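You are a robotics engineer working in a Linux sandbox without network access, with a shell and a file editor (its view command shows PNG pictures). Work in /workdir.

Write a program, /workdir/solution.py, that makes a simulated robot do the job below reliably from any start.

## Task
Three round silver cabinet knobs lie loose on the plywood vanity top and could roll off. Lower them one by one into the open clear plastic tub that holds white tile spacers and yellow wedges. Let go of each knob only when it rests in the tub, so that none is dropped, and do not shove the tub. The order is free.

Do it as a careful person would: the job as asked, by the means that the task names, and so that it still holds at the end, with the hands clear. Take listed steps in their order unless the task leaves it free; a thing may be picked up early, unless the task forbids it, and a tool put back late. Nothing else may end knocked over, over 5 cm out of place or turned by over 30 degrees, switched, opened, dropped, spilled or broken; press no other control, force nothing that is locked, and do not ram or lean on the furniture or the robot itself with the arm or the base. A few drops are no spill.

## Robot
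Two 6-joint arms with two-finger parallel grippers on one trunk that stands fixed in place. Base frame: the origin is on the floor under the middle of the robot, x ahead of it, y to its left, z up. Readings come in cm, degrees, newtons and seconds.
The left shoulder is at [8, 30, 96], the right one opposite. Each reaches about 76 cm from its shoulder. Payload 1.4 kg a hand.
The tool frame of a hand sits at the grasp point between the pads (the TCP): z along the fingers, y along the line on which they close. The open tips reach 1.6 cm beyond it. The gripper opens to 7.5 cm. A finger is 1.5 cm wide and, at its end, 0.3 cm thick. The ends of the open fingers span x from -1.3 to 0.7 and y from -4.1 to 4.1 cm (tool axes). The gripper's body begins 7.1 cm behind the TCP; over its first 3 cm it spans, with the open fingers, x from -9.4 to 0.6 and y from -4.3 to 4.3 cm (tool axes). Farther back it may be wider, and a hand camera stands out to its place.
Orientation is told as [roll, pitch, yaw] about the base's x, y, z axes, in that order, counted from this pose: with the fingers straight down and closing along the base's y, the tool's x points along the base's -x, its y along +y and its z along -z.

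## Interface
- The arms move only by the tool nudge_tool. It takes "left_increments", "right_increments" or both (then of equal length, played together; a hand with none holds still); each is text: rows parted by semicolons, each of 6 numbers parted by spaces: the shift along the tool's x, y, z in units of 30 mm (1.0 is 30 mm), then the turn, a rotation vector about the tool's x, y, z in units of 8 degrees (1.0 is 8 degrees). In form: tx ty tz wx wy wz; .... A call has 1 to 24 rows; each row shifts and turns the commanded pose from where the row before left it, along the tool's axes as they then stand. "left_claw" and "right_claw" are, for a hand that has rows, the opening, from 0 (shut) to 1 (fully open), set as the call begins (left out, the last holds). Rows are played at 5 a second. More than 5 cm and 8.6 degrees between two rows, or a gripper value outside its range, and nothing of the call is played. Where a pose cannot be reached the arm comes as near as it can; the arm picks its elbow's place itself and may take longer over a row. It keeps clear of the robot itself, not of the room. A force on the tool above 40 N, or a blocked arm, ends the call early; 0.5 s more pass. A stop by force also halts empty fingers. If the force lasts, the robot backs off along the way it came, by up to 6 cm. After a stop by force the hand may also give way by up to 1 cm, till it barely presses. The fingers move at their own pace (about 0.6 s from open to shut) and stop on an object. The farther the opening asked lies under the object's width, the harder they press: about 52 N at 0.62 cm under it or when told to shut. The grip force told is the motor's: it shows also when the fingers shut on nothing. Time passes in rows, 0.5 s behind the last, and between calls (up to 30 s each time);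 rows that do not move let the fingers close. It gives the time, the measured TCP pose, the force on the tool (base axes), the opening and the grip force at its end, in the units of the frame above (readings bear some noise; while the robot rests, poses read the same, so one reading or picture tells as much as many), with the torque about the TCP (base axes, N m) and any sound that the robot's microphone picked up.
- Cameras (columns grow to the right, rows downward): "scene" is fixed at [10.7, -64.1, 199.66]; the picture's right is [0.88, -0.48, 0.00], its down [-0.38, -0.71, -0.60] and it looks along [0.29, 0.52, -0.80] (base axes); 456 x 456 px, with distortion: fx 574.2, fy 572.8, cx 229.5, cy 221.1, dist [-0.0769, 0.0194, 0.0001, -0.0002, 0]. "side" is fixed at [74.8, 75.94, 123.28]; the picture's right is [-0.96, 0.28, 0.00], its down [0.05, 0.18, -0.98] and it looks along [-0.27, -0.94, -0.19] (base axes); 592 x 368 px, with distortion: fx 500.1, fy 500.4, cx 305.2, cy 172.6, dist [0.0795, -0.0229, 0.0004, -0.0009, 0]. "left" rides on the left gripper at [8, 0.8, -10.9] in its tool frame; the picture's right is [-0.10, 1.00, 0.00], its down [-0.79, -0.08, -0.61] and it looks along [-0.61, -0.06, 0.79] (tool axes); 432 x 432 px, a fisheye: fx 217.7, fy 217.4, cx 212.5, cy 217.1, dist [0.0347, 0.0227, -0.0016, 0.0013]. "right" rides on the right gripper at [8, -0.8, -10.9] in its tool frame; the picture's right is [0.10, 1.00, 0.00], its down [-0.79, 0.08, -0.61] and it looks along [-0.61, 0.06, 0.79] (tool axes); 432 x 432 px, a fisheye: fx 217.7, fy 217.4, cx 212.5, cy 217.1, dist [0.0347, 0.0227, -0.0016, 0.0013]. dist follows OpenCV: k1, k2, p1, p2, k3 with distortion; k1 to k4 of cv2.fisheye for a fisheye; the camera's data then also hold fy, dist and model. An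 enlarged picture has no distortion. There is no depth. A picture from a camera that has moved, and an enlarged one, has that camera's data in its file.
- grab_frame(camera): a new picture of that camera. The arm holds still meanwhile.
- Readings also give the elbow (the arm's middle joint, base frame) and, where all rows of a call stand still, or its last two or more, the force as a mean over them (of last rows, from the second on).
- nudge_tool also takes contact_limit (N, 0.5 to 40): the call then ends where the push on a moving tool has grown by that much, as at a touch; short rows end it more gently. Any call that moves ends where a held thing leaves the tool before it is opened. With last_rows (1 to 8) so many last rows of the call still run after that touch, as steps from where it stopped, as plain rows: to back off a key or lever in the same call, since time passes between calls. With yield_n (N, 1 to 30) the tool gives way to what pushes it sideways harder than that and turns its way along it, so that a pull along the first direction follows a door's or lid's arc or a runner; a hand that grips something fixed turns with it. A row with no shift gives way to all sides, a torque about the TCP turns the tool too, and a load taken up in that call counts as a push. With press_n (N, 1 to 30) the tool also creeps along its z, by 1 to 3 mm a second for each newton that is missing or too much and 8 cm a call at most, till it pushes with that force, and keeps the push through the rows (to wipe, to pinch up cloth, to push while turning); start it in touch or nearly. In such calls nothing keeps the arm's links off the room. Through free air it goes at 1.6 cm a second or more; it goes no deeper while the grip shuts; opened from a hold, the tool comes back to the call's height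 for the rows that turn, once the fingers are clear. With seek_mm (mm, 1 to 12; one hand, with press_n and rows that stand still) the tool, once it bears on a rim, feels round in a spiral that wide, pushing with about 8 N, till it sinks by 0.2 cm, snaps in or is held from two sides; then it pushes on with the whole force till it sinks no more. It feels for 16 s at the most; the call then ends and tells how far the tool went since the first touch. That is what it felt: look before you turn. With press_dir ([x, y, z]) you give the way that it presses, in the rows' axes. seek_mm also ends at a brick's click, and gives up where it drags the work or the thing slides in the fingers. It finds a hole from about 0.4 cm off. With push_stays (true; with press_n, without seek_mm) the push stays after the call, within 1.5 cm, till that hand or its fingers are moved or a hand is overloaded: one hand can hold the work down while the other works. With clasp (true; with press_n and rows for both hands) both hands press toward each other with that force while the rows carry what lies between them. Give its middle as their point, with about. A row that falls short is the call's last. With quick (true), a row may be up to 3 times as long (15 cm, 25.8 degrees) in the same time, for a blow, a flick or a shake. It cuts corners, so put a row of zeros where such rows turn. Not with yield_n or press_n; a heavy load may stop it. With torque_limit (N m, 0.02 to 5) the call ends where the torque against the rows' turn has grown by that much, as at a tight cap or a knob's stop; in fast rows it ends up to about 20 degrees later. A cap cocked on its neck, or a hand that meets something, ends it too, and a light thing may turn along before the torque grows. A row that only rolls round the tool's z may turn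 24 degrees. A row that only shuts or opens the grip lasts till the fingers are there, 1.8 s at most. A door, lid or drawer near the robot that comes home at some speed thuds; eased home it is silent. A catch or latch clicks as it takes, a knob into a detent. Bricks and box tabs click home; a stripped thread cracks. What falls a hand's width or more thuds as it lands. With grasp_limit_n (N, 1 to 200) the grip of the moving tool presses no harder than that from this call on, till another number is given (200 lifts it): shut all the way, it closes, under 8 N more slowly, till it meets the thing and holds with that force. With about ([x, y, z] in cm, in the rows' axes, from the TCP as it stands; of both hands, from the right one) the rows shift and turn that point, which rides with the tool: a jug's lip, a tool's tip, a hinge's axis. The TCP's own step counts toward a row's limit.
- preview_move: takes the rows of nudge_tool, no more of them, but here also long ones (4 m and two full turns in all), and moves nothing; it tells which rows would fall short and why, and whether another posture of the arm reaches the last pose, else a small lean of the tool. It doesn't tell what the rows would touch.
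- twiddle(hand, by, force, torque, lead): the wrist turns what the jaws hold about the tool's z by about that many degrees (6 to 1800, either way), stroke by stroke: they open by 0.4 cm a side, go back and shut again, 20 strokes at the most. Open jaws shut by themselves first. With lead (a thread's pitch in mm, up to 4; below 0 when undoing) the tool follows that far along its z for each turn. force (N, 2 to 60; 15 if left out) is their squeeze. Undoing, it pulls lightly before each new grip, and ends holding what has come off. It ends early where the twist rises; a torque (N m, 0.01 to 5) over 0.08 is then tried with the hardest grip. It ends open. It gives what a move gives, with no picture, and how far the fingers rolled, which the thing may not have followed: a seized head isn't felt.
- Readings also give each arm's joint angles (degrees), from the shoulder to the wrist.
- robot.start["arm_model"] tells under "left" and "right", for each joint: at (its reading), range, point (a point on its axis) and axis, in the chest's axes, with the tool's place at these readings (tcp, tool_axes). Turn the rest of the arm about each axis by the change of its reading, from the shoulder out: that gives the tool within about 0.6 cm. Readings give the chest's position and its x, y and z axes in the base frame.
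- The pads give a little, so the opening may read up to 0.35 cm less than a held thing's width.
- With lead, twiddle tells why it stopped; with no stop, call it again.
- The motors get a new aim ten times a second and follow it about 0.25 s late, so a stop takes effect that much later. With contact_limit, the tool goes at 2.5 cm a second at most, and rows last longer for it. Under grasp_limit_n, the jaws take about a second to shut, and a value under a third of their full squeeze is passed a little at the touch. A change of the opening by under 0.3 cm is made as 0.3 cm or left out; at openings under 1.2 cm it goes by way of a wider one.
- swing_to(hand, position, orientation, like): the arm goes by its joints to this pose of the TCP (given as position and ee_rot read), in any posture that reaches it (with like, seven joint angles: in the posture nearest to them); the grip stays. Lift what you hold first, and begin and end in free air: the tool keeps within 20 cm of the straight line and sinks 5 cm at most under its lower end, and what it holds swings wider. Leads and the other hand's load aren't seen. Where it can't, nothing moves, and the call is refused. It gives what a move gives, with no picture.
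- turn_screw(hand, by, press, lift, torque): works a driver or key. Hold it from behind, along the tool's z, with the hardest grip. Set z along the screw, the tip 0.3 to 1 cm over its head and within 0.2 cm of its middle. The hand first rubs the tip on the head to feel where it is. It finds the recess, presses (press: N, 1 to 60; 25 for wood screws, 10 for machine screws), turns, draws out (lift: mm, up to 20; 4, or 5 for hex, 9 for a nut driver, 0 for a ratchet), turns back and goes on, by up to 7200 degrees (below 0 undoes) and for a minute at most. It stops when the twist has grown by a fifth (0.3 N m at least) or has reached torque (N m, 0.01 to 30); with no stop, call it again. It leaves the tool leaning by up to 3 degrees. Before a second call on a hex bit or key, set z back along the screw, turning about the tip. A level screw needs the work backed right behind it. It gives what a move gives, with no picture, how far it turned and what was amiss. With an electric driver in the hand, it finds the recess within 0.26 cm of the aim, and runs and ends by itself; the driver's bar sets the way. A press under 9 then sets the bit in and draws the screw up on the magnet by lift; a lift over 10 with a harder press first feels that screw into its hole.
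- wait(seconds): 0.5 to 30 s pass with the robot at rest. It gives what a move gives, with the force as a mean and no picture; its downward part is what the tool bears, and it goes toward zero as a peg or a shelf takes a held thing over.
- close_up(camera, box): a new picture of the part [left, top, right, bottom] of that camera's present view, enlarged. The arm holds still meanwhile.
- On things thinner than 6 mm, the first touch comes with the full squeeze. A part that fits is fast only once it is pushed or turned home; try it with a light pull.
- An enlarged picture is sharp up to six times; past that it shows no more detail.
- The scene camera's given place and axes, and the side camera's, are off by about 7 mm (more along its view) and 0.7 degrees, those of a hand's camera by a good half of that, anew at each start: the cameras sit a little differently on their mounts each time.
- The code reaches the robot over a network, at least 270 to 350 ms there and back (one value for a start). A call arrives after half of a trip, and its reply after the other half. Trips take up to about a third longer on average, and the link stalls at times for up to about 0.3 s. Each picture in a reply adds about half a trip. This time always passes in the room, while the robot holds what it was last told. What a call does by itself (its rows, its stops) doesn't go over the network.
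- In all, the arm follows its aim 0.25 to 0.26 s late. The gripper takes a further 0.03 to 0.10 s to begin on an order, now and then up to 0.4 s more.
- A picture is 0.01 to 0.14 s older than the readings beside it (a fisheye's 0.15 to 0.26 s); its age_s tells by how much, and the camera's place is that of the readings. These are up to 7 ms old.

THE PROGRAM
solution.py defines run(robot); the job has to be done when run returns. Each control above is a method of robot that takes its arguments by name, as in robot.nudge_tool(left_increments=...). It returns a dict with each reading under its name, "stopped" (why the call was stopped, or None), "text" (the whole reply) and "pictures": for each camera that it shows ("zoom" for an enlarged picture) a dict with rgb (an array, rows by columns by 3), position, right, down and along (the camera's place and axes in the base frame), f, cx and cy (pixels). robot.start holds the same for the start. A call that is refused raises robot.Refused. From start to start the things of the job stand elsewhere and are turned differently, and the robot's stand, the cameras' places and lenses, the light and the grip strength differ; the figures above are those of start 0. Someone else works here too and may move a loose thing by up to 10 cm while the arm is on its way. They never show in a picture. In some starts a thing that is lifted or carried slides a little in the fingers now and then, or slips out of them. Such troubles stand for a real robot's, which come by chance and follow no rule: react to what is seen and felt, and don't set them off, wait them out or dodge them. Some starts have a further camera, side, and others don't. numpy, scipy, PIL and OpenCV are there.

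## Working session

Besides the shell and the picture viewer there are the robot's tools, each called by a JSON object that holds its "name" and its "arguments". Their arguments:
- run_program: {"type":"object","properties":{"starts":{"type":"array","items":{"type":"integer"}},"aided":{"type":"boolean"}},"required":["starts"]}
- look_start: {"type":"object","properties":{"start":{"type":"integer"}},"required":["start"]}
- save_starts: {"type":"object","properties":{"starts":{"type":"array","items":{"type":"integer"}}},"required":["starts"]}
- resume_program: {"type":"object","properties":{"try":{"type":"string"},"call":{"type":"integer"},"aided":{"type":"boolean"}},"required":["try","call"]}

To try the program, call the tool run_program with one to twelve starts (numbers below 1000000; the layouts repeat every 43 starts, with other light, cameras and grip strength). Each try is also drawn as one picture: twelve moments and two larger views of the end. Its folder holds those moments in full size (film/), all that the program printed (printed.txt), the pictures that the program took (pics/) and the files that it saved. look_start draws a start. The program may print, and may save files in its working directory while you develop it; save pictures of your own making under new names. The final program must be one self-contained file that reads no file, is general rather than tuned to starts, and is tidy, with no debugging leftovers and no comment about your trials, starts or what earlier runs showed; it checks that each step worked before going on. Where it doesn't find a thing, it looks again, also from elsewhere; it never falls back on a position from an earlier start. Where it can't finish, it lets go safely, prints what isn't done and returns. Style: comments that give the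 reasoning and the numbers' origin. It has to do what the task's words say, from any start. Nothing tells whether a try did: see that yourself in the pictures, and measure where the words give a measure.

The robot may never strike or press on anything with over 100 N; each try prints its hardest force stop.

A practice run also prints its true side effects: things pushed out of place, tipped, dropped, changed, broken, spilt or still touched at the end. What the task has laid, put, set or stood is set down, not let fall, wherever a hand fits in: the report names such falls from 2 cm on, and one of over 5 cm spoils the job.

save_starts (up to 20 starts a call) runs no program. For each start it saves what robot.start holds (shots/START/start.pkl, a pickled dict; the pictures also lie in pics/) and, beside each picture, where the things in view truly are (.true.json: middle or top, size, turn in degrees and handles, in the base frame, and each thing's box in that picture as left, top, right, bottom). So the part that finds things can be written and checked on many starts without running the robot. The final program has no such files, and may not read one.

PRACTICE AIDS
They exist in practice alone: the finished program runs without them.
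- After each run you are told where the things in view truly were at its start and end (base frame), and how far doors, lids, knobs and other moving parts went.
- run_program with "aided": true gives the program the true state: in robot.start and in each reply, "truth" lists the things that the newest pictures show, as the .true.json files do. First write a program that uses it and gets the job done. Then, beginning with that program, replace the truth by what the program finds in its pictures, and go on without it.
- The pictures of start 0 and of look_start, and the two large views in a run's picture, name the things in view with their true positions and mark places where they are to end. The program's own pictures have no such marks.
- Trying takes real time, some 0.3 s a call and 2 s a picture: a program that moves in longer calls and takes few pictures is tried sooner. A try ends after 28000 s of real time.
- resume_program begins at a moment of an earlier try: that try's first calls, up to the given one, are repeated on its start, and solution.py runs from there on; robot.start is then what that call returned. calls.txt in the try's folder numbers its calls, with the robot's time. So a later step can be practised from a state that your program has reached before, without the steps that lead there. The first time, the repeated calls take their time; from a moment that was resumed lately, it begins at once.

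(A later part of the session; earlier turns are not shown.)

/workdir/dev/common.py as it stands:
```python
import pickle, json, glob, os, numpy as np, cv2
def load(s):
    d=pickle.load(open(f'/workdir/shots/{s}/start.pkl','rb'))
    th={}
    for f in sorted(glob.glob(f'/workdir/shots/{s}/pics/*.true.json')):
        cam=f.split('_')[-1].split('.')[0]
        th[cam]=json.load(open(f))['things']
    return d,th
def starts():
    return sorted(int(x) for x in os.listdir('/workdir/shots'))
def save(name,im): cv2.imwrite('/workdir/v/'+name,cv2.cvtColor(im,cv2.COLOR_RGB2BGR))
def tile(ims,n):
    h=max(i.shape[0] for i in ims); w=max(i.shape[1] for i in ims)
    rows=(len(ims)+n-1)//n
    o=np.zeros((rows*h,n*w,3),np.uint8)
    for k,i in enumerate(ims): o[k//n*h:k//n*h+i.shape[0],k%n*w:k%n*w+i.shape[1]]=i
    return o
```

View /workdir/v/a.png

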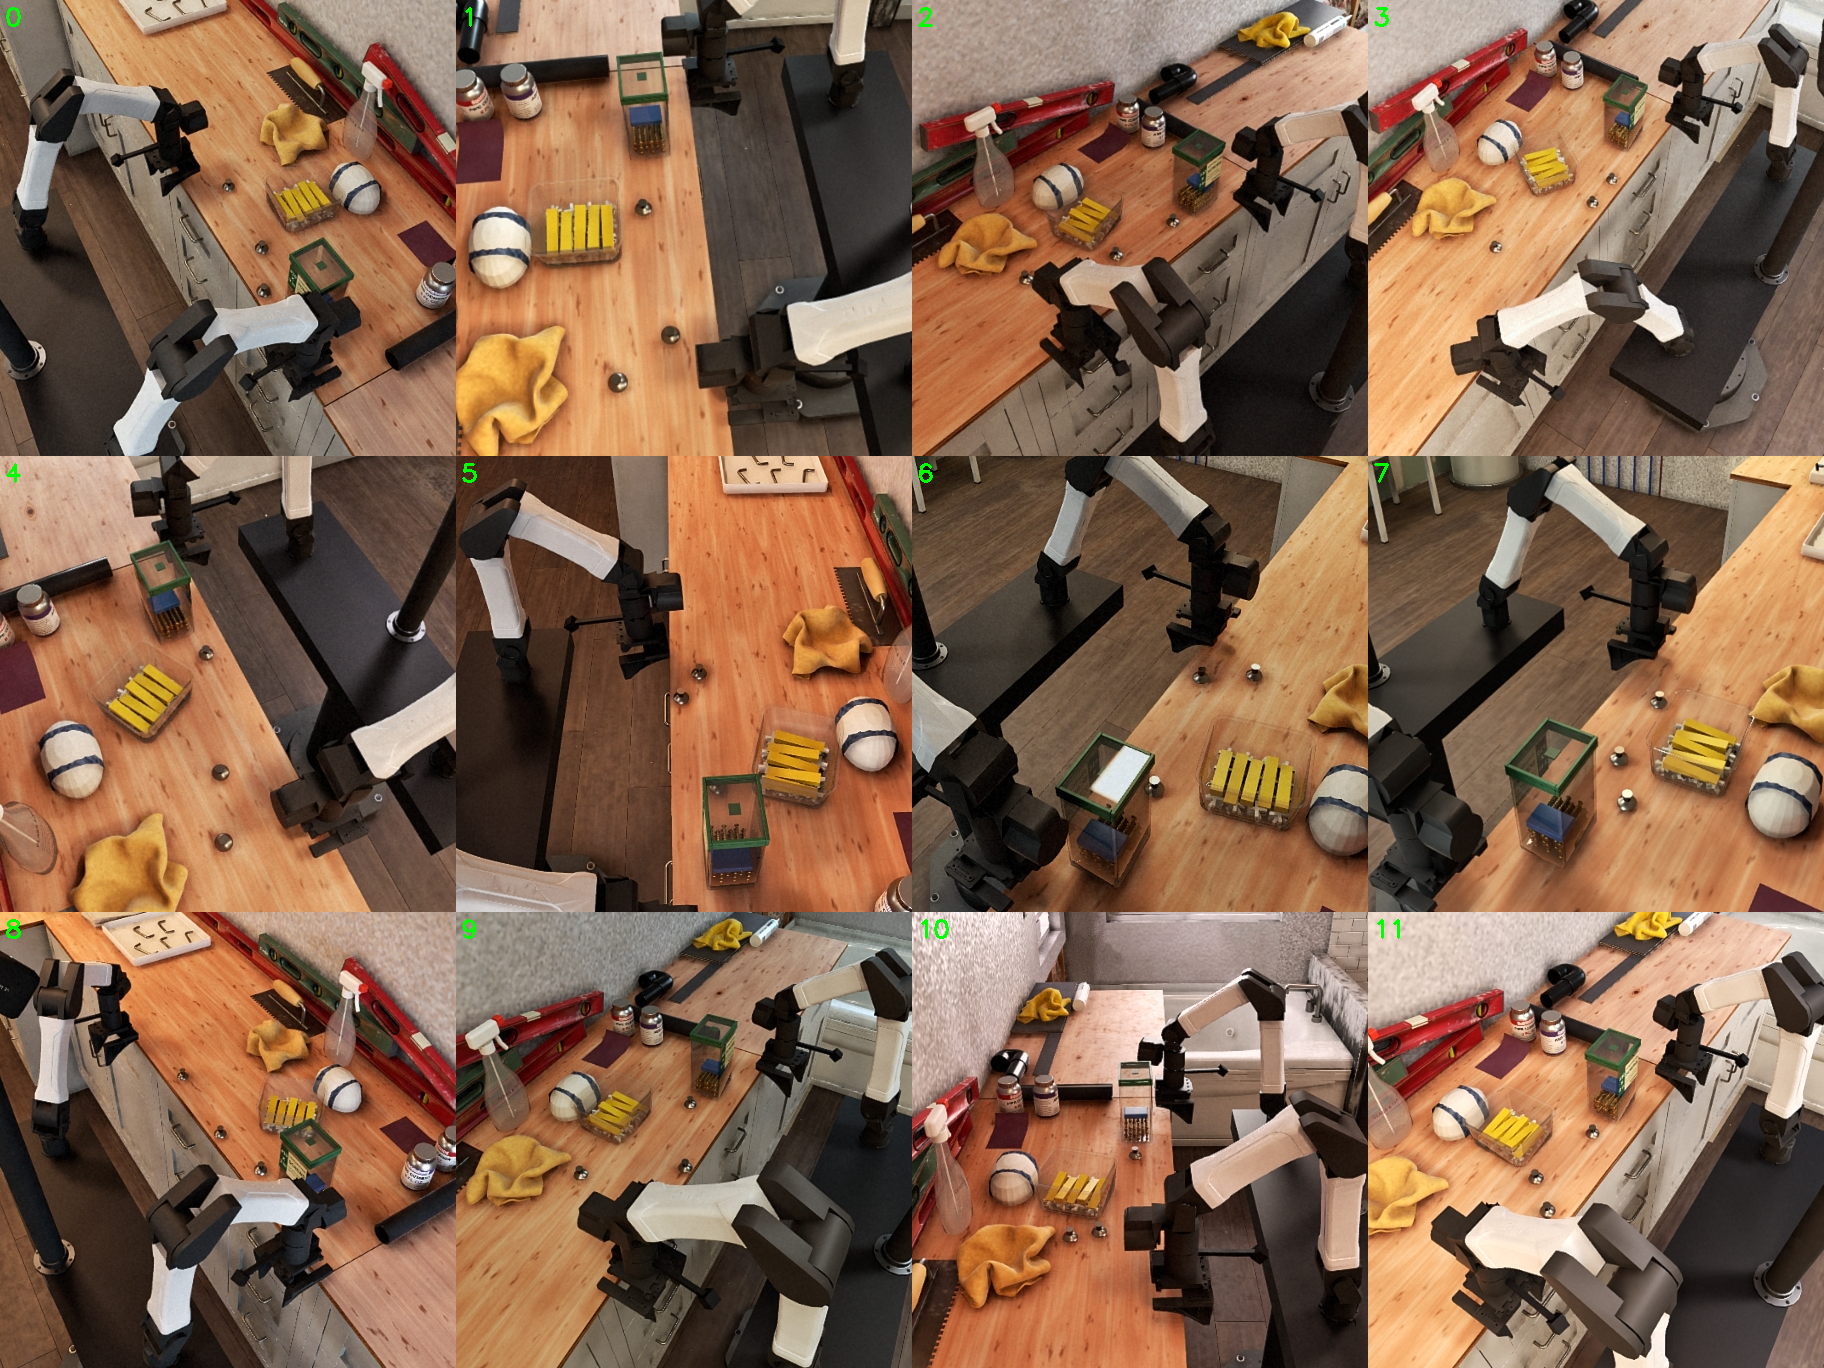

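View /workdir/v/b.png

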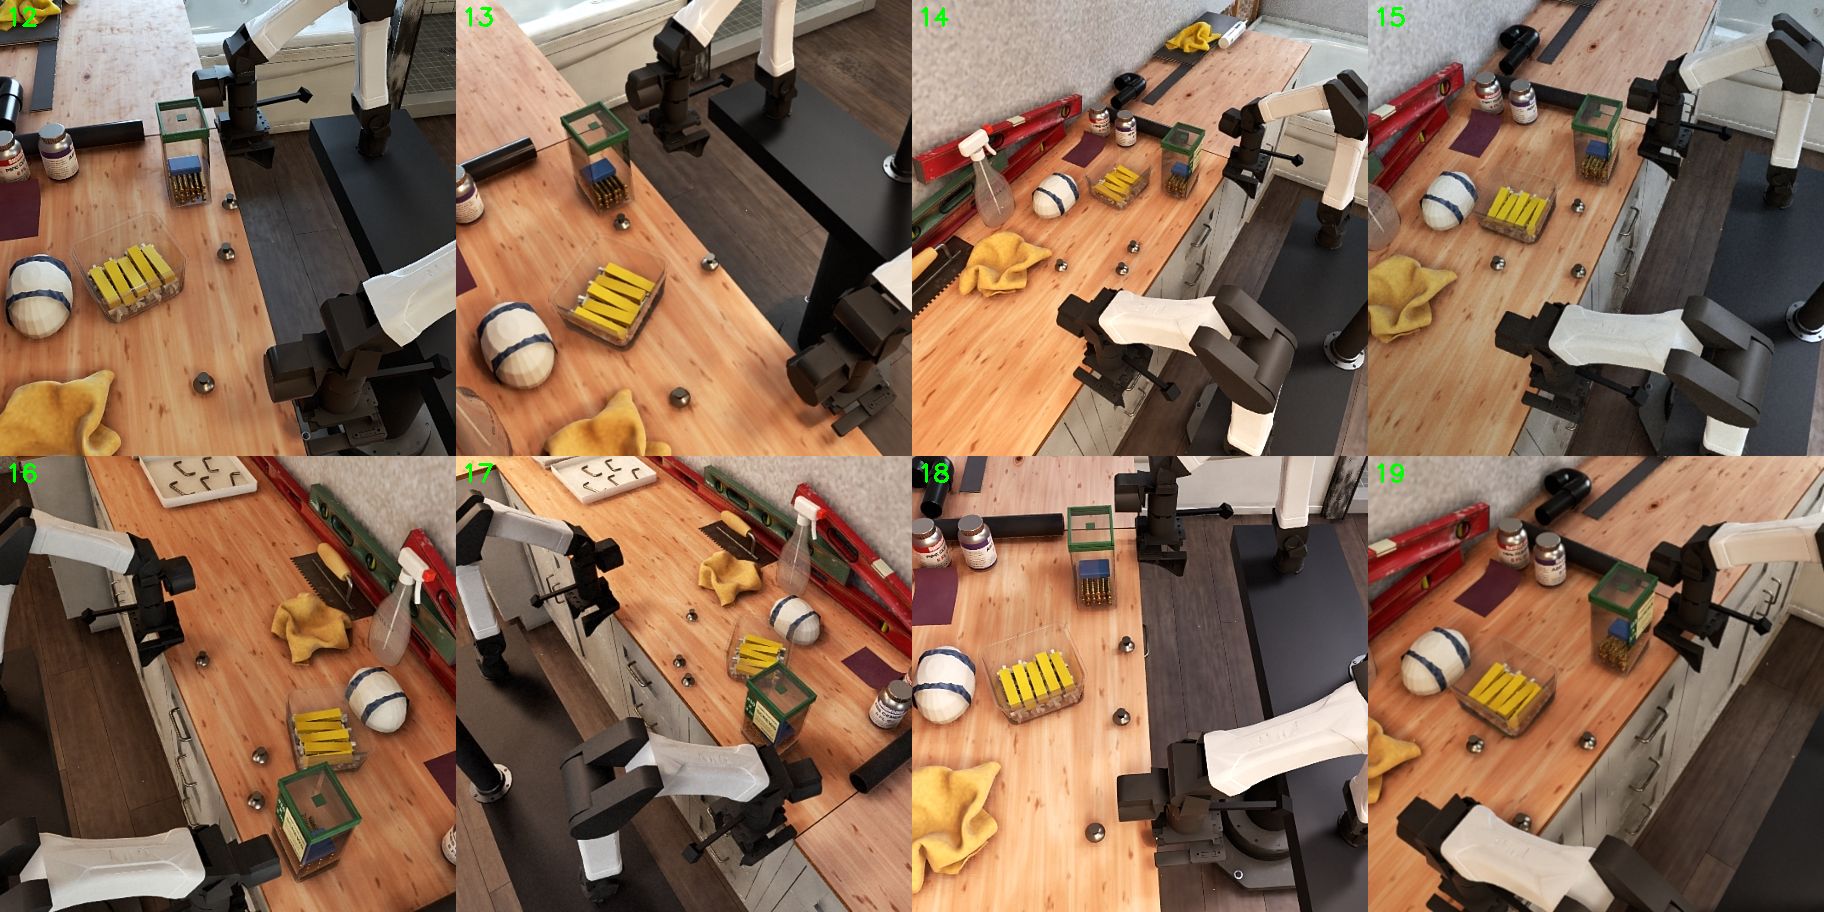

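```bash
cd /workdir/dev; python3 -c "
from common import *
ims=[]
for s in range(12):
    d,th=load(s)
    im=d['pictures']['side']['rgb'].copy(); cv2.putText(im,str(s),(5,25),0,0.8,(0,255,0),2); ims.append(im)
save('a.png',tile(ims[:12],3))
d,th=load(0)
im=d['pictures']['side']['rgb']
a=cv2.resize(im[130:368,140:480],None,fx=4,fy=4,interpolation=cv2.INTER_CUBIC)
save('b.png',a)
"; python3 -c "
from common import *
for s in starts():
    d,th=load(s)
    sc=[t['centre'] for c in th for t in th[c] if 'screw' in t['name']]
    print(s,np.mean(sc,0).round(1),[ (c,len([t for t in th[c] if 'knob' in t['name']])) for c in th], d['left_ee_rot'],d['right_ee_rot'])
print(set(t['name'] for s in starts() for c,v in load(s)[1].items() for t in v))
"
```

```text
0 [ 51.7 -19.7  91.8] [('left', 3), ('right', 3), ('scene', 3), ('side', 3)] [0.4, 0.0, -0.5] [0.4, -0.4, 0.0]
1 [ 46.7 -19.7  91.8] [('left', 3), ('right', 3), ('scene', 3), ('side', 3)] [0.3, -0.2, 0.0] [-0.4, -0.3, -0.1]
2 [ 46.7 -19.7  91.8] [('left', 3), ('right', 3), ('scene', 3), ('side', 3)] [0.3, -0.4, -0.5] [0.4, -0.3, 0.4]
3 [ 46.6 -14.8  92.1] [('left', 3), ('right', 3), ('scene', 3), ('side', 3)] [0.8, 0.2, 0.0] [-0.4, -0.7, 0.6]
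4 [ 41.6 -19.8  91.9] [('left', 3), ('right', 3), ('scene', 3), ('side', 3)] [0.3, 0.0, -0.5] [-0.4, 0.0, 0.8]
5 [ 46.6 -14.8  91.9] [('left', 3), ('right', 3), ('scene', 3), ('side', 3)] [-0.3, 1.3, -0.2] [0.4, 0.7, 0.6]
6 [ 51.7 -19.7  91.8] [('left', 3), ('right', 3), ('scene', 3), ('side', 3)] [0.4, 0.2, -0.6] [0.5, -0.3, 0.7]
7 [ 51.6 -14.8  91.9] [('left', 3), ('right', 3), ('scene', 3), ('side', 3)] [-0.5, -0.2, -0.1] [-0.4, 0.8, 0.1]
8 [ 46.6 -14.8  92.1] [('left', 3), ('right', 3), ('scene', 3), ('side', 3)] [0.2, -0.5, 0.0] [-0.4, -0.4, 0.6]
9 [ 46.7 -24.7  91.8] [('left', 3), ('right', 3), ('scene', 3), ('side', 3)] [-0.3, -0.2, -0.6] [-0.5, -0.6, 0.6]
10 [ 41.6 -24.8  92.1] [('left', 3), ('right', 3), ('scene', 3), ('side', 3)] [-0.4, -0.2, 0.0] [0.3, -0.2, 0.5]
11 [ 41.6 -19.8  91.9] [('left', 3), ('right', 3), ('scene', 3), ('side', 3)] [0.2, -0.2, -0.5] [0.2, -0.3, -0.3]
12 [ 46.7 -19.7  91.8] [('left', 3), ('right', 3), ('scene', 3), ('side', 3)] [-0.4, -0.2, 0.0] [-0.3, -0.5, 0.2]
13 [ 52.  -24.7  91.9] [('left', 3), ('right', 3), ('scene', 3), ('side', 3)] [0.5, -0.3, -0.5] [-0.4, 0.5, 0.4]
14 [ 46.7 -24.7  91.8] [('left', 3), ('right', 3), ('scene', 3), ('side', 3)] [0.4, -0.3, -0.5] [-0.5, -0.1, 0.6]
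15 [ 46.7 -19.7  91.8] [('left', 3), ('right', 3), ('scene', 3), ('side', 3)] [0.4, -0.6, -0.5] [0.4, -0.3, 0.4]
16 [ 51.7 -24.7  91.9] [('left', 3), ('right', 3), ('scene', 3), ('side', 3)] [0.4, 0.0, -0.6] [0.6, -0.3, 0.1]
17 [ 46.7 -24.7  91.8] [('left', 3), ('right', 3), ('scene', 3), ('side', 3)] [0.3, -0.2, 0.0] [-0.4, -0.1, 0.6]
18 [ 46.7 -19.7  91.8] [('left', 3), ('right', 3), ('scene', 3), ('side', 3)] [0.3, -0.3, -0.6] [0.3, -0.2, 0.0]
19 [ 51.7 -19.7  91.8] [('left', 3), ('right', 3), ('scene', 3), ('side', 3)] [-0.5, -0.3, 0.1] [0.3, -0.4, 0.0]
{'clear plastic tub', 'construction screw', 'cabinet knob', 'bit holder'}
```

View /workdir/v/a.png

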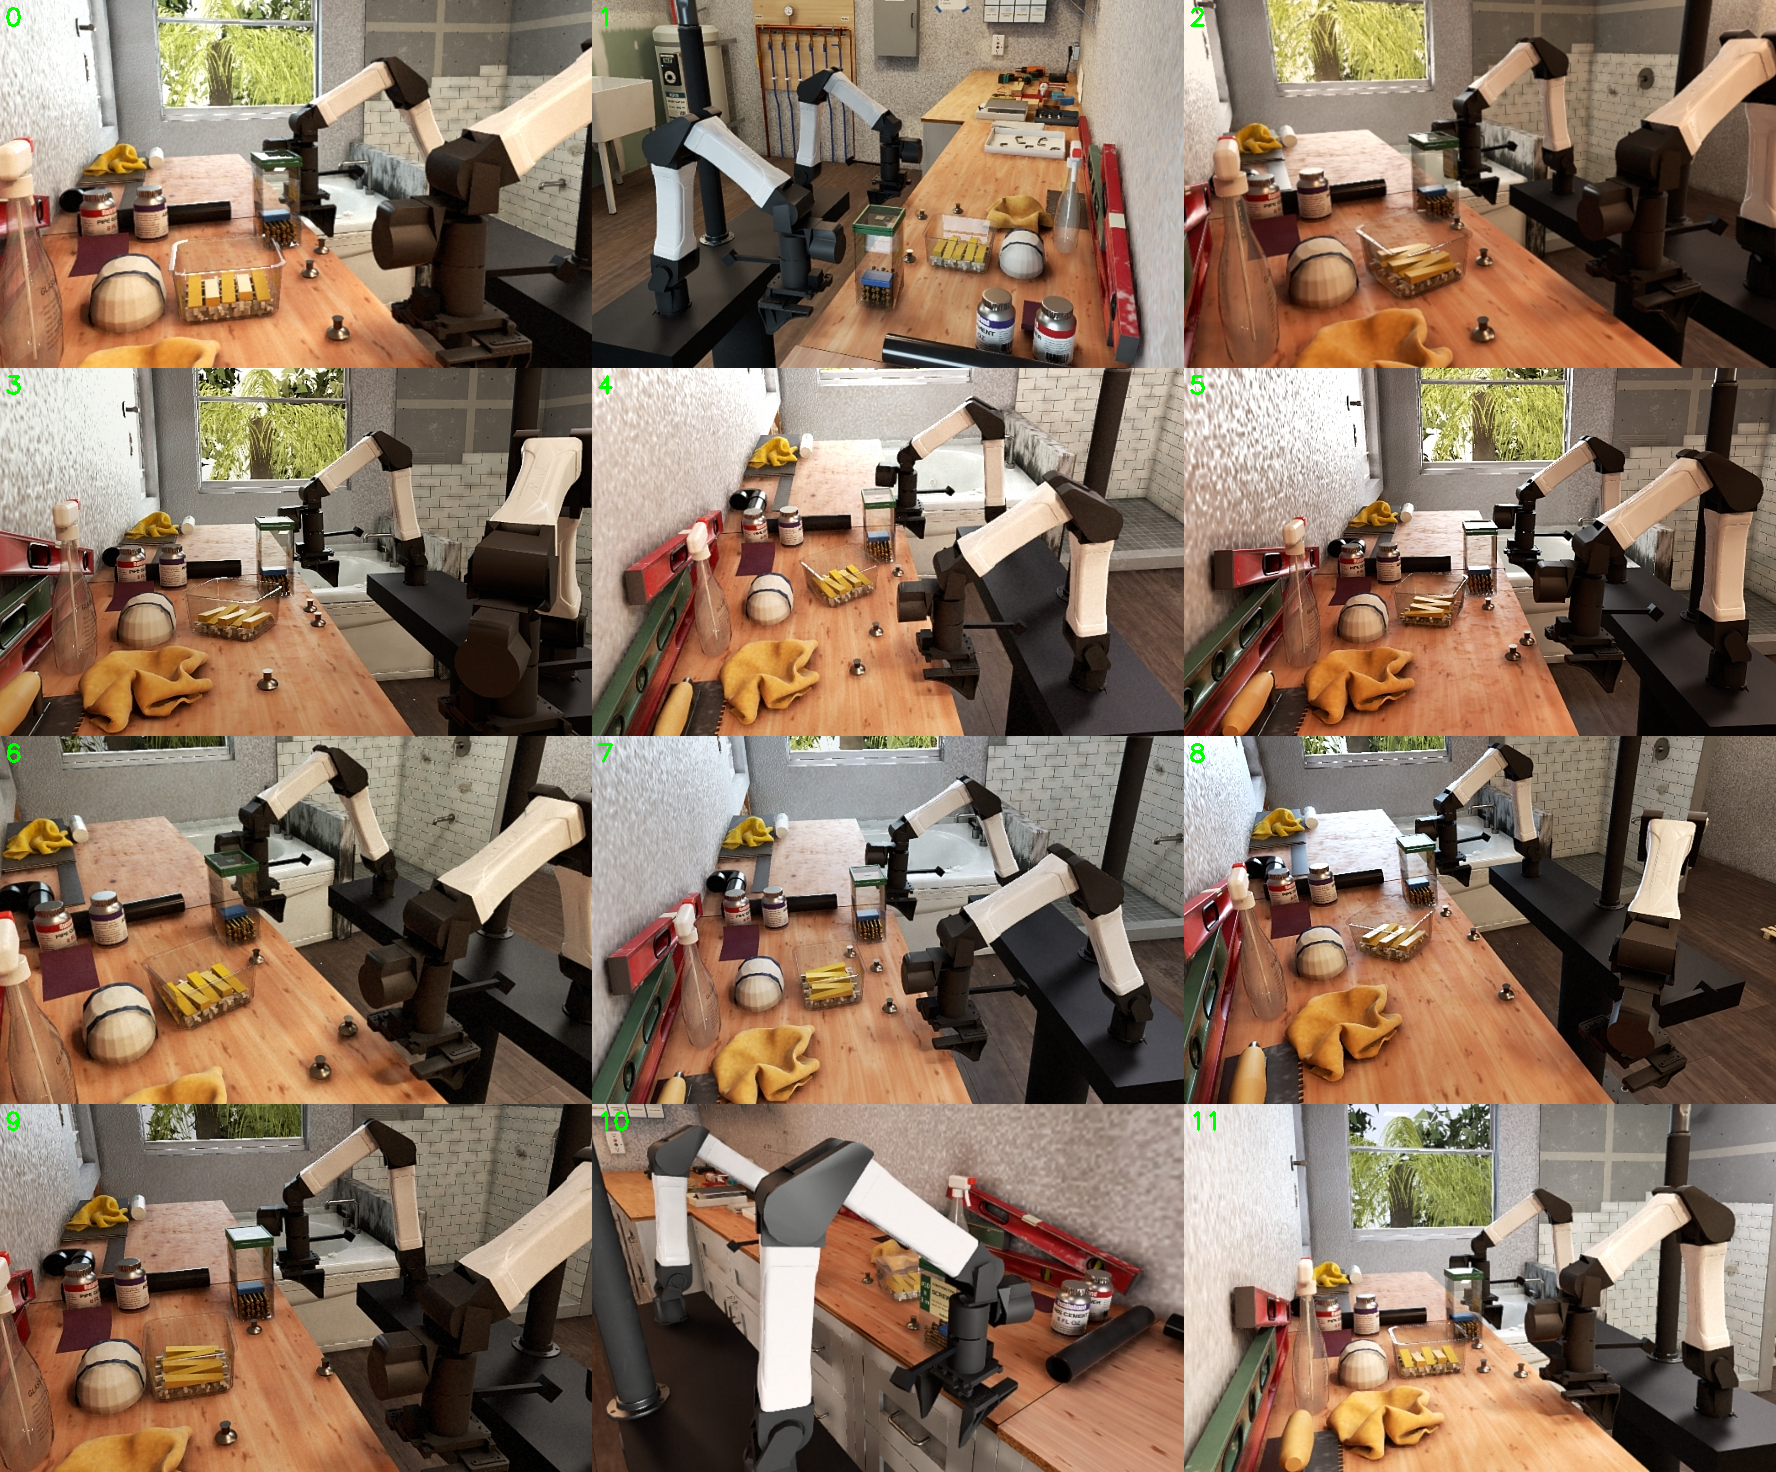

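View /workdir/v/b.png

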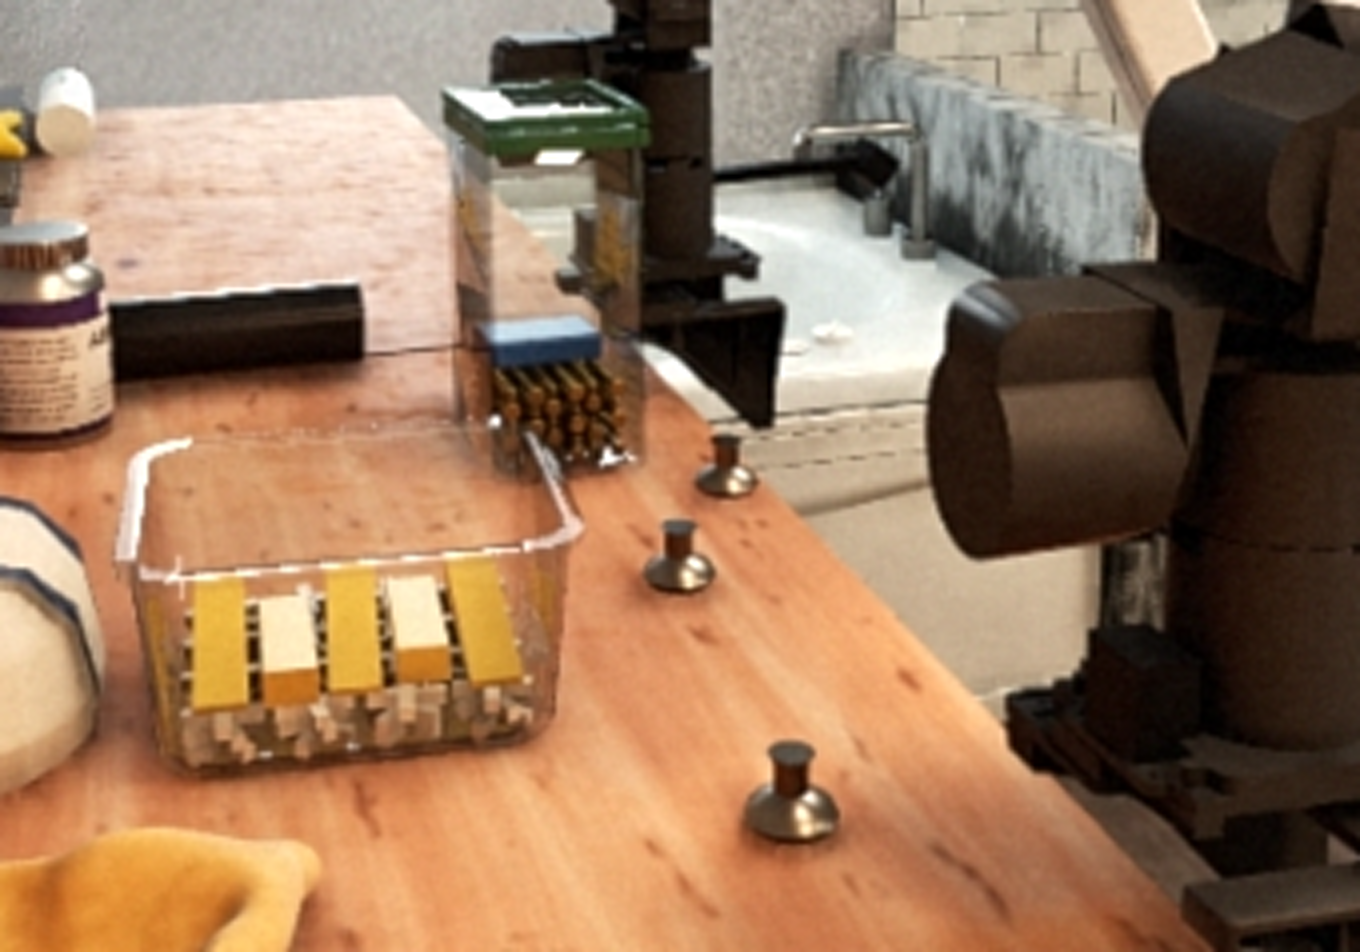

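```bash
cd /workdir/dev; cat > geo.py <<'E'
import numpy as np, cv2
from scipy.spatial.transform import Rotation as Rot
def project(pic,P):
    P=np.atleast_2d(P)-pic['position']
    x,y,z=P@pic['right'],P@pic['down'],P@pic['along']
    d=pic.get('dist'); m=pic.get('model')
    if m=='fisheye':
        r=np.hypot(x,y); t=np.arctan2(r,z)
        td=t*(1+d[0]*t**2+d[1]*t**4+d[2]*t**6+d[3]*t**8)
        u,v=x/r*td,y/r*td
    else:
        u,v=x/z,y/z
        if d is not None:
            r2=u*u+v*v; k=1+d[0]*r2+d[1]*r2**2+d[4]*r2**3
            u,v=u*k+2*d[2]*u*v+d[3]*(r2+2*u*u),v*k+d[2]*(r2+2*v*v)+2*d[3]*u*v
    return np.stack([pic['cx']+pic['f']*u,pic['cy']+pic.get('fy',pic['f'])*v],-1)
E
python3 -c "
from common import *
from geo import *
np.set_printoptions(precision=1,suppress=True)
for s in range(8):
    d,th=load(s)
    for c in th:
        for t in th[c]:
            if 'knob' in t['name'] and 'box' in t:
                b=t['box']; print(s,c,project(d['pictures'][c],np.array(t['centre']))[0]-[(b[0]+b[2])/2,(b[1]+b[3])/2],b)
ims=[]
for s in range(6):
    d,th=load(s)
    ims+= [d['pictures']['left']['rgb'],d['pictures']['right']['rgb']]
save('a.png',tile(ims,4))
for s in starts():
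    d,th=load(s); p=d['pictures']; print(s,p['left']['f'],p['left']['cx'],p['left']['cy'],p['left']['rgb'].shape,p['right']['f'],p['side']['position'],p['side']['rgb'].shape)
"
```

```text
0 left [-4.8 -1.5] [-51, 277, -41, 293]
0 left [-1.5 -3.4] [-8, 299, 20, 330]
0 right [ 1.6 -8.8] [451, 297, 473, 322]
0 right [ 0.1 -8.6] [370, 281, 408, 322]
0 right [ 0.3 -8.2] [397, 301, 427, 333]
0 scene [-5.5 -5.3] [222, 179, 235, 191]
0 scene [-5.5 -7.1] [256, 283, 271, 298]
0 scene [-6.  -5.6] [255, 240, 269, 253]
0 side [-1.6  0.9] [325, 315, 350, 341]
0 side [-2.4  1.6] [314, 238, 330, 255]
0 side [-1.7  0.8] [300, 260, 319, 279]
1 left [-6.  -4.6] [17, 324, 42, 349]
1 right [17.2 -6.4] [421, 323, 439, 343]
1 right [14.7 -3.4] [345, 329, 370, 354]
1 right [17.2 -7.8] [434, 306, 455, 329]
1 scene [-5.9 -4.2] [152, 372, 172, 393]
1 scene [-4.8 -4.8] [178, 199, 196, 216]
1 scene [-5.  -4.7] [205, 326, 224, 344]
1 side [2.6 1.2] [360, 203, 372, 214]
1 side [2.  1.1] [311, 249, 325, 263]
1 side [3.3 0.8] [324, 209, 335, 220]
2 left [-7.  -8.4] [-13, 314, 12, 339]
2 left [-7.3 -5.9] [62, 331, 89, 358]
2 right [13.9 -4.1] [411, 326, 428, 344]
2 right [12.3 -1.7] [322, 322, 349, 350]
2 right [13.8 -2.8] [389, 315, 412, 339]
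2 scene [-3.3 -4.2] [107, 270, 121, 285]
2 scene [ 0.1 -3.3] [254, 213, 267, 227]
2 scene [-1.3 -3.5] [197, 247, 211, 260]
2 side [0.9 0.8] [287, 316, 311, 342]
2 side [-0.1  0.4] [266, 215, 281, 231]
2 side [0.2 0.9] [291, 248, 309, 266]
3 left [1.4 7.4] [79, 346, 101, 367]
3 left [-1.9 15.7] [-48, 284, -26, 309]
3 right [ 12.9 -11.9] [436, 324, 454, 344]
3 right [13.2 -9.2] [392, 305, 420, 334]
3 right [ 14.  -10.3] [423, 301, 447, 328]
3 scene [ 0.1 -1.4] [121, 241, 134, 253]
3 scene [ 1.3 -0.5] [238, 173, 249, 185]
3 scene [1.2 0. ] [218, 196, 230, 207]
3 side [ 0.6 -5. ] [257, 301, 278, 323]
3 side [-0.5 -4.2] [303, 231, 318, 245]
3 side [-0.  -3.8] [310, 244, 326, 259]
4 left [-3.3 -9.1] [-47, 287, -20, 319]
4 left [-8.2 -0.7] [103, 328, 130, 356]
4 right [-8.4  5.5] [414, 285, 444, 318]
4 right [-7.6  6.9] [462, 300, 472, 315]
4 scene [ 1.4 -2. ] [214, 377, 233, 396]
4 scene [ 2.2 -0.8] [198, 189, 214, 205]
4 scene [ 2. -2.] [211, 308, 229, 325]
4 side [-1.9 -6.3] [257, 290, 274, 308]
4 side [-1.5 -4.9] [300, 196, 312, 209]
4 side [-2.1 -5.4] [277, 253, 292, 269]
5 left [15.1 16. ] [84, 295, 107, 326]
5 left [17.4 20.3] [-6, 295, 18, 322]
5 right [2.1 6. ] [464, 282, 475, 297]
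5 right [-0.2  6.2] [373, 311, 400, 339]
5 right [1.5 4.8] [463, 292, 474, 306]
5 scene [-5.6  6.7] [218, 231, 233, 247]
5 scene [-5.9  0.2] [252, 329, 271, 338]
5 scene [-5.2  6.6] [235, 207, 251, 223]
5 side [-2.4 -3.2] [335, 263, 351, 278]
5 side [-2.1 -2.3] [298, 230, 310, 242]
5 side [-1.8 -2.7] [320, 276, 337, 293]
6 left [-9.8 -2.2] [-13, 302, 12, 329]
6 left [-0.1 -8.4] [99, 317, 113, 327]
6 right [-7.2 12.6] [464, 287, 474, 302]
6 right [-6.8  8.3] [362, 298, 393, 330]
6 scene [-0.7  3.1] [333, 208, 351, 225]
6 scene [0.1 2.6] [232, 320, 252, 341]
6 scene [-1.4  3.3] [281, 210, 298, 228]
6 side [-1.1 -3.7] [309, 319, 331, 344]
6 side [-0.4 -2.1] [249, 212, 265, 229]
6 side [-0.6 -2.5] [338, 279, 358, 300]
7 left [9.7 9. ] [108, 316, 122, 330]
7 left [ 3.4 22.7] [7, 294, 30, 318]
7 left [ 2.7 22.7] [13, 282, 40, 310]
7 right [ 8.9 -0.8] [448, 294, 469, 318]
7 right [5.3 7.7] [354, 325, 368, 345]
7 right [9.6 1.8] [398, 304, 423, 330]
7 scene [-0.4  3.5] [282, 235, 299, 253]
7 scene [-2.7  4.6] [249, 333, 269, 354]
7 scene [-1.8  4.1] [241, 290, 261, 309]
7 side [-2.9  0.2] [290, 262, 305, 278]
7 side [-2.9  1. ] [251, 210, 264, 222]
7 side [-2.9  0.9] [277, 223, 291, 236]
0 217.7 212.5 217.1 (432, 432, 3) 217.7 [ 74.8  75.9 123.3] (368, 592, 3)
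1 217.7 212.5 217.1 (432, 432, 3) 217.7 [  78.4 -107.4  148.9] (368, 592, 3)
2 217.7 212.5 217.1 (432, 432, 3) 217.7 [ 81.5  73.9 127.2] (368, 592, 3)
3 217.7 212.5 217.1 (432, 432, 3) 217.7 [ 63.6 105.6 124.8] (368, 592, 3)
4 217.7 212.5 217.1 (432, 432, 3) 217.7 [ 52.3 105.7 157.7] (368, 592, 3)
5 217.7 212.5 217.1 (432, 432, 3) 217.7 [ 59.4 114.3 134.9] (368, 592, 3)
6 217.7 212.5 217.1 (432, 432, 3) 217.7 [ 82.   69.2 139.4] (368, 592, 3)
7 217.7 212.5 217.1 (432, 432, 3) 217.7 [ 68.7 106.6 155.7] (368, 592, 3)
8 217.7 212.5 217.1 (432, 432, 3) 217.7 [ 72.4  96.8 141.6] (368, 592, 3)
9 217.7 212.5 217.1 (432, 432, 3) 217.7 [ 66.   74.9 135.9] (368, 592, 3)
10 217.7 212.5 217.1 (432, 432, 3) 217.7 [ -6.2 -71.7 131.2] (368, 592, 3)
11 217.7 212.5 217.1 (432, 432, 3) 217.7 [ 75.3 109.2 127.9] (368, 592, 3)
12 217.7 212.5 217.1 (432, 432, 3) 217.7 [-41.  175.3 182.9] (368, 592, 3)
13 217.7 212.5 217.1 (432, 432, 3) 217.7 [ 54.5 -27.9 189.1] (368, 592, 3)
14 217.7 212.5 217.1 (432, 432, 3) 217.7 [ 73.7 -85.5 123.2] (368, 592, 3)
15 217.7 212.5 217.1 (432, 432, 3) 217.7 [ 69.1  72.3 139.1] (368, 592, 3)
16 217.7 212.5 217.1 (432, 432, 3) 217.7 [ 76.5 114.5 134.5] (368, 592, 3)
17 217.7 212.5 217.1 (432, 432, 3) 217.7 [ 71.2 110.3 142.6] (368, 592, 3)
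18 217.7 212.5 217.1 (432, 432, 3) 217.7 [ 63.7 116.4 127.1] (368, 592, 3)
19 217.7 212.5 217.1 (432, 432, 3) 217.7 [ 86.4  67.9 132.3] (368, 592, 3)
```

View /workdir/v/a.png

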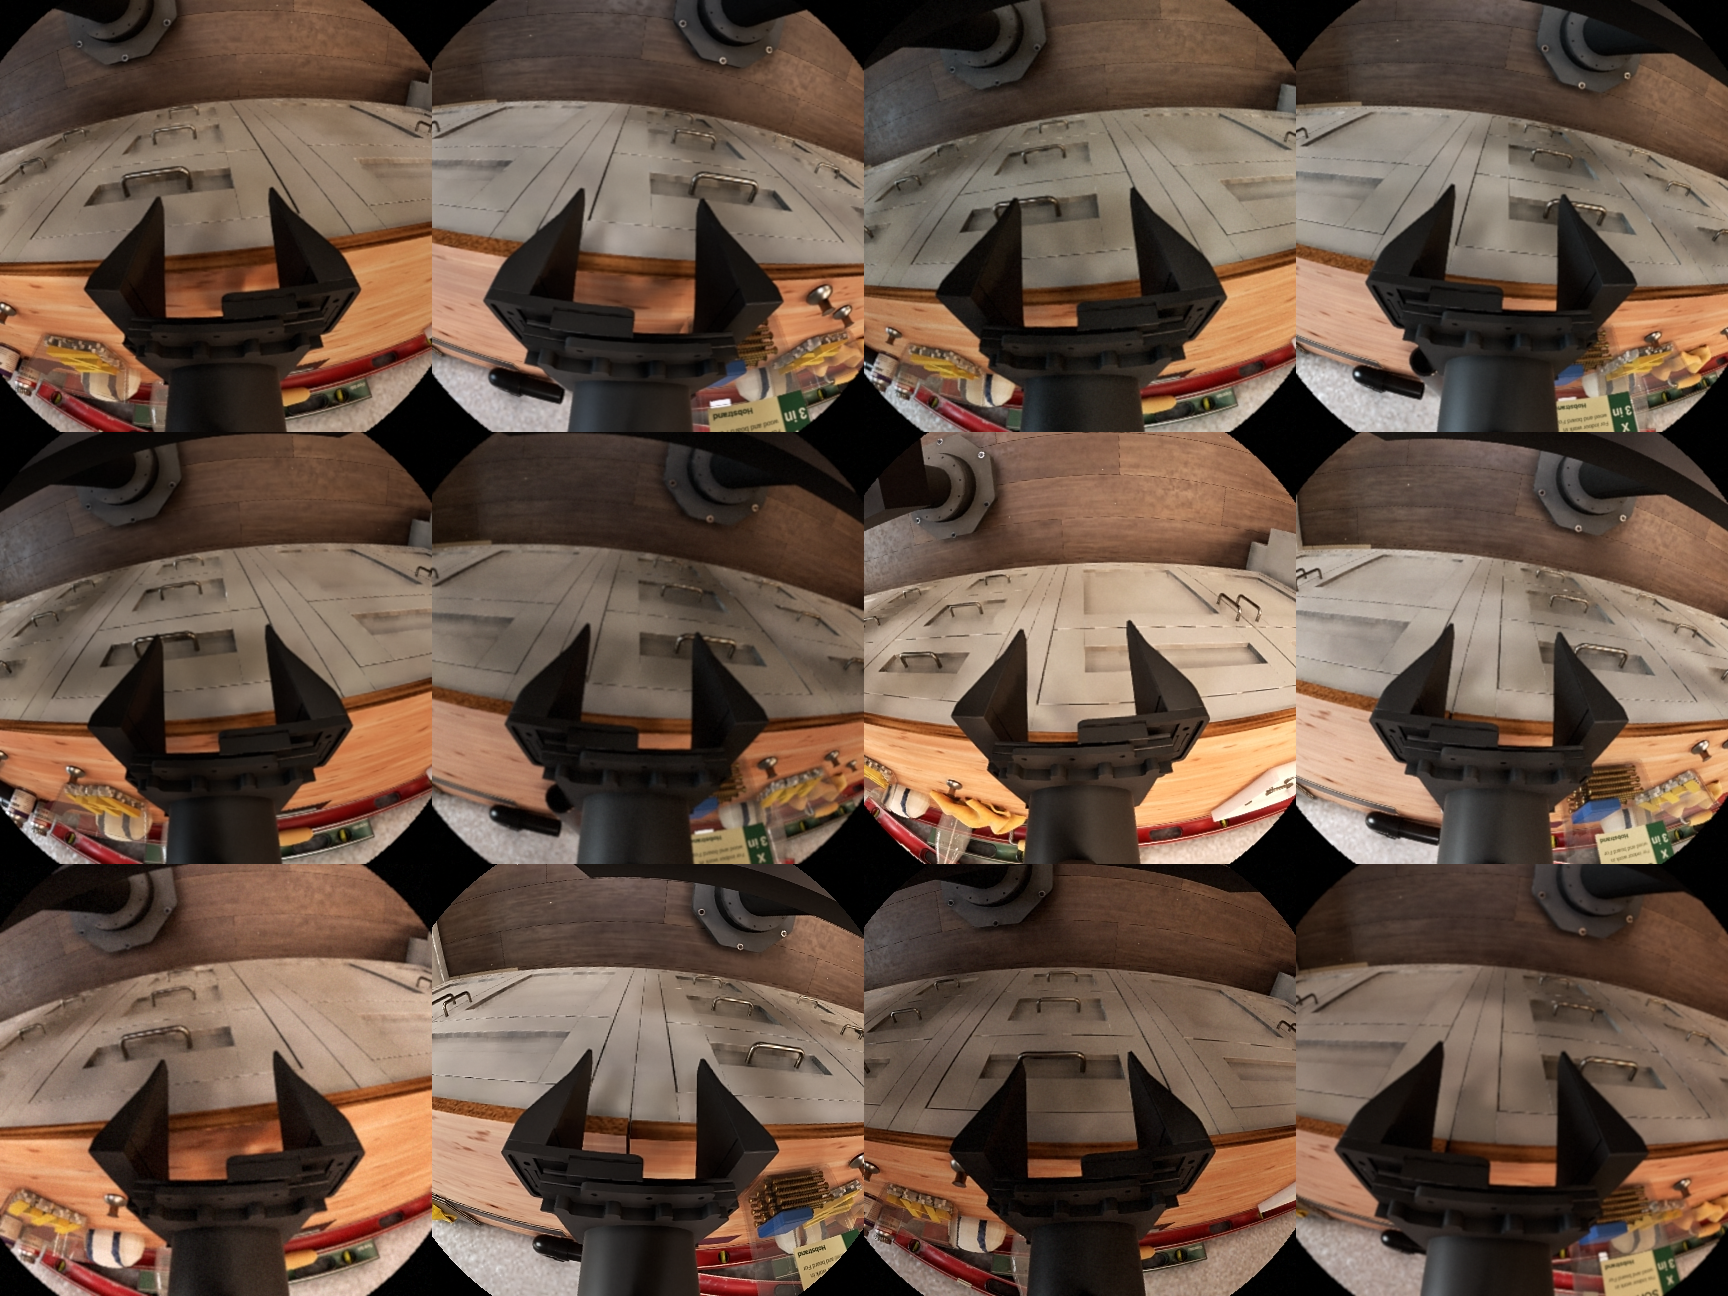

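```bash
cd /workdir/dev; cat > base0.py <<'E'
import numpy as np, cv2, pickle, math
from scipy.spatial.transform import Rotation as Rot
np.set_printoptions(precision=2,suppress=True,linewidth=200)
DOWN=np.diag([-1.,1,-1])
def rot_of(e): return Rot.from_euler('xyz',e,degrees=True).as_matrix()@DOWN
def euler_of(R): return Rot.from_matrix(R@DOWN).as_euler('xyz',degrees=True)
def tool(head,tilt): return Rot.from_euler('ZY',[head,-tilt],degrees=True).as_matrix()@DOWN
def project(pic,P):
    P=np.atleast_2d(P)-pic['position']
    x,y,z=P@pic['right'],P@pic['down'],P@pic['along']
    d=pic.get('dist'); m=pic.get('model')
    if m=='fisheye':
        r=np.hypot(x,y); t=np.arctan2(r,z)
        td=t*(1+d[0]*t**2+d[1]*t**4+d[2]*t**6+d[3]*t**8)
        u,v=x/r*td,y/r*td
    else:
        u,v=x/z,y/z
        if d is not None:
            r2=u*u+v*v; k=1+d[0]*r2+d[1]*r2**2+d[4]*r2**3
            u,v=u*k+2*d[2]*u*v+d[3]*(r2+2*u*u),v*k+d[2]*(r2+2*v*v)+2*d[3]*u*v
    return np.stack([pic['cx']+pic['f']*u,pic['cy']+pic.get('fy',pic['f'])*v],-1)
LOG=[]
def log(tag,r):
    LOG.append((tag,r)); return r
def dump():
    pickle.dump(LOG,open('log.pkl','wb'))
class Arm:
    def __init__(s,robot,side):
        s.robot=robot; s.side=side; s.take(robot.start); s.cp=s.p.copy(); s.cR=s.R.copy()
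    def take(s,r):
        s.r=r; s.p=np.array(r[s.side+'_position']); s.R=rot_of(r[s.side+'_ee_rot']); s.f=np.array(r[s.side+'_force'])
    def show(s,tag):
        r=s.r; print(tag,s.side,'t',r['clock'],'cmd',s.cp,'err',s.p-s.cp,'rerr',Rot.from_matrix(s.R@s.cR.T).as_rotvec(degrees=True),'F',s.f,'w',r[s.side+'_gripper_width'],r[s.side+'_gripper_force'],r['stopped'],list(r.get('pictures',{})),r[s.side+'_joint angles'])
    def move(s,p,R=None,step=3.,claw=None,still=0,tag='move',**kw):
        p=np.array(p,float); R=s.cR if R is None else R
        rv=Rot.from_matrix(s.cR.T@R).as_rotvec(degrees=True)
        n=max(1,int(np.ceil(max(np.linalg.norm(p-s.cp)/step,np.linalg.norm(rv)/6))))
        rows=[]; Rc=s.cR.copy(); d=(p-s.cp)/n
        for i in range(n):
            rows.append(np.r_[Rc.T@d/3,rv/n/8]); Rc=Rc@Rot.from_rotvec(rv/n,degrees=True).as_matrix()
        rows+=[np.zeros(6)]*still
        while rows:
            a={s.side+'_increments':'; '.join(' '.join('%.5f'%v for v in r) for r in rows[:24])}; rows=rows[24:]
            if claw is not None: a[s.side+'_claw']=claw
            r=s.robot.nudge_tool(**a,**kw); s.take(r); log(tag,r)
            if r['stopped']: break
        s.cp=p; s.cR=R; s.show(tag); return r
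E
cat > e1.py <<'E'
def run(robot):
    try: run2(robot)
    finally: dump()
def zoom(robot,cam,pic,P,half,tag):
    u,v=project(pic,P)[0]
    r=robot.close_up(camera=cam,box=[int(u-half),int(v-half),int(u+half),int(v+half)]); log(tag,r); return r
def run2(robot):
    st=robot.start; log('start',st)
    print(st['truth'] if len(str(st['truth']))<600 else str(st['truth'])[:600])
    L=Arm(robot,'left'); R=Arm(robot,'right')
    r=L.move(L.cp+[0,0,20]); print(r['text'])
    L.move(L.cp,still=2); L.move(L.cp,still=2)
    L.move(L.cp+[0,0,0.2]); L.move(L.cp+[0,0,0.2]); L.move(L.cp+[0,0,0.2]); L.move(L.cp+[0,0,-0.2]); L.move(L.cp+[0,0,-0.2]); L.move(L.cp+[0,0,-0.2]);
    P=st['pictures']
    r=zoom(robot,'side',P['side'],np.array([54.1,18.9,90.8]),20,'knob side'); print(r['text']); print({k:(v if k!='rgb' else v.shape) for k,v in r['pictures']['zoom'].items()})
    zoom(robot,'side',P['side'],np.array([66.5,4.9,93.5]),70,'tub side')
    zoom(robot,'scene',P['scene'],np.array([66.5,4.9,93.5]),50,'tub scene')
    zoom(robot,'scene',P['scene'],np.array([54.1,18.9,90.8]),38,'knob scene')
    zoom(robot,'side',P['side'],np.array([52,-20,98]),55,'jar side')
    L.move([50,25,108],tool(0,0))
    log('side',robot.grab_frame(camera='side'))
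    L.move([45,10,104],tool(-16,30))
    log('side',robot.grab_frame(camera='side'))
    zoom(robot,'side',P['side'],L.p+[-4,0,10],130,'grip side')
    r=log('hand',robot.grab_frame(camera='left'))
    L.move([52,19,100],tool(-14,30))
    r=log('hand',robot.grab_frame(camera='left'))
    r=zoom(robot,'left',r['pictures']['left'],np.array([54.1,18.9,90.8]),60,'knob hand');print({k:(v if k!='rgb' else v.shape) for k,v in r['pictures']['zoom'].items()})
    L.move([54,19,95],tool(-14,30),step=1.5)
    r=log('hand',robot.grab_frame(camera='left'))
    r=zoom(robot,'left',r['pictures']['left'],np.array([54.1,18.9,92]),70,'knob hand')
    zoom(robot,'side',P['side'],L.p+[-3,0,2],90,'grip side')
    L.move([54,19,106],claw=0.0)
    r=log('hand',robot.grab_frame(camera='left'))
    r=zoom(robot,'left',r['pictures']['left'],L.p,50,'closed')
    zoom(robot,'side',P['side'],L.p+[0,0,2],60,'grip side')
    L.move([62,6,106],tool(-22,48),claw=0.5)
    r=log('hand',robot.grab_frame(camera='left'))
    log('side',robot.grab_frame(camera='side'))
    log('scene',robot.grab_frame(camera='scene'))
E
cat base0.py e1.py > ../solution.py
```

```text
(no output)
```

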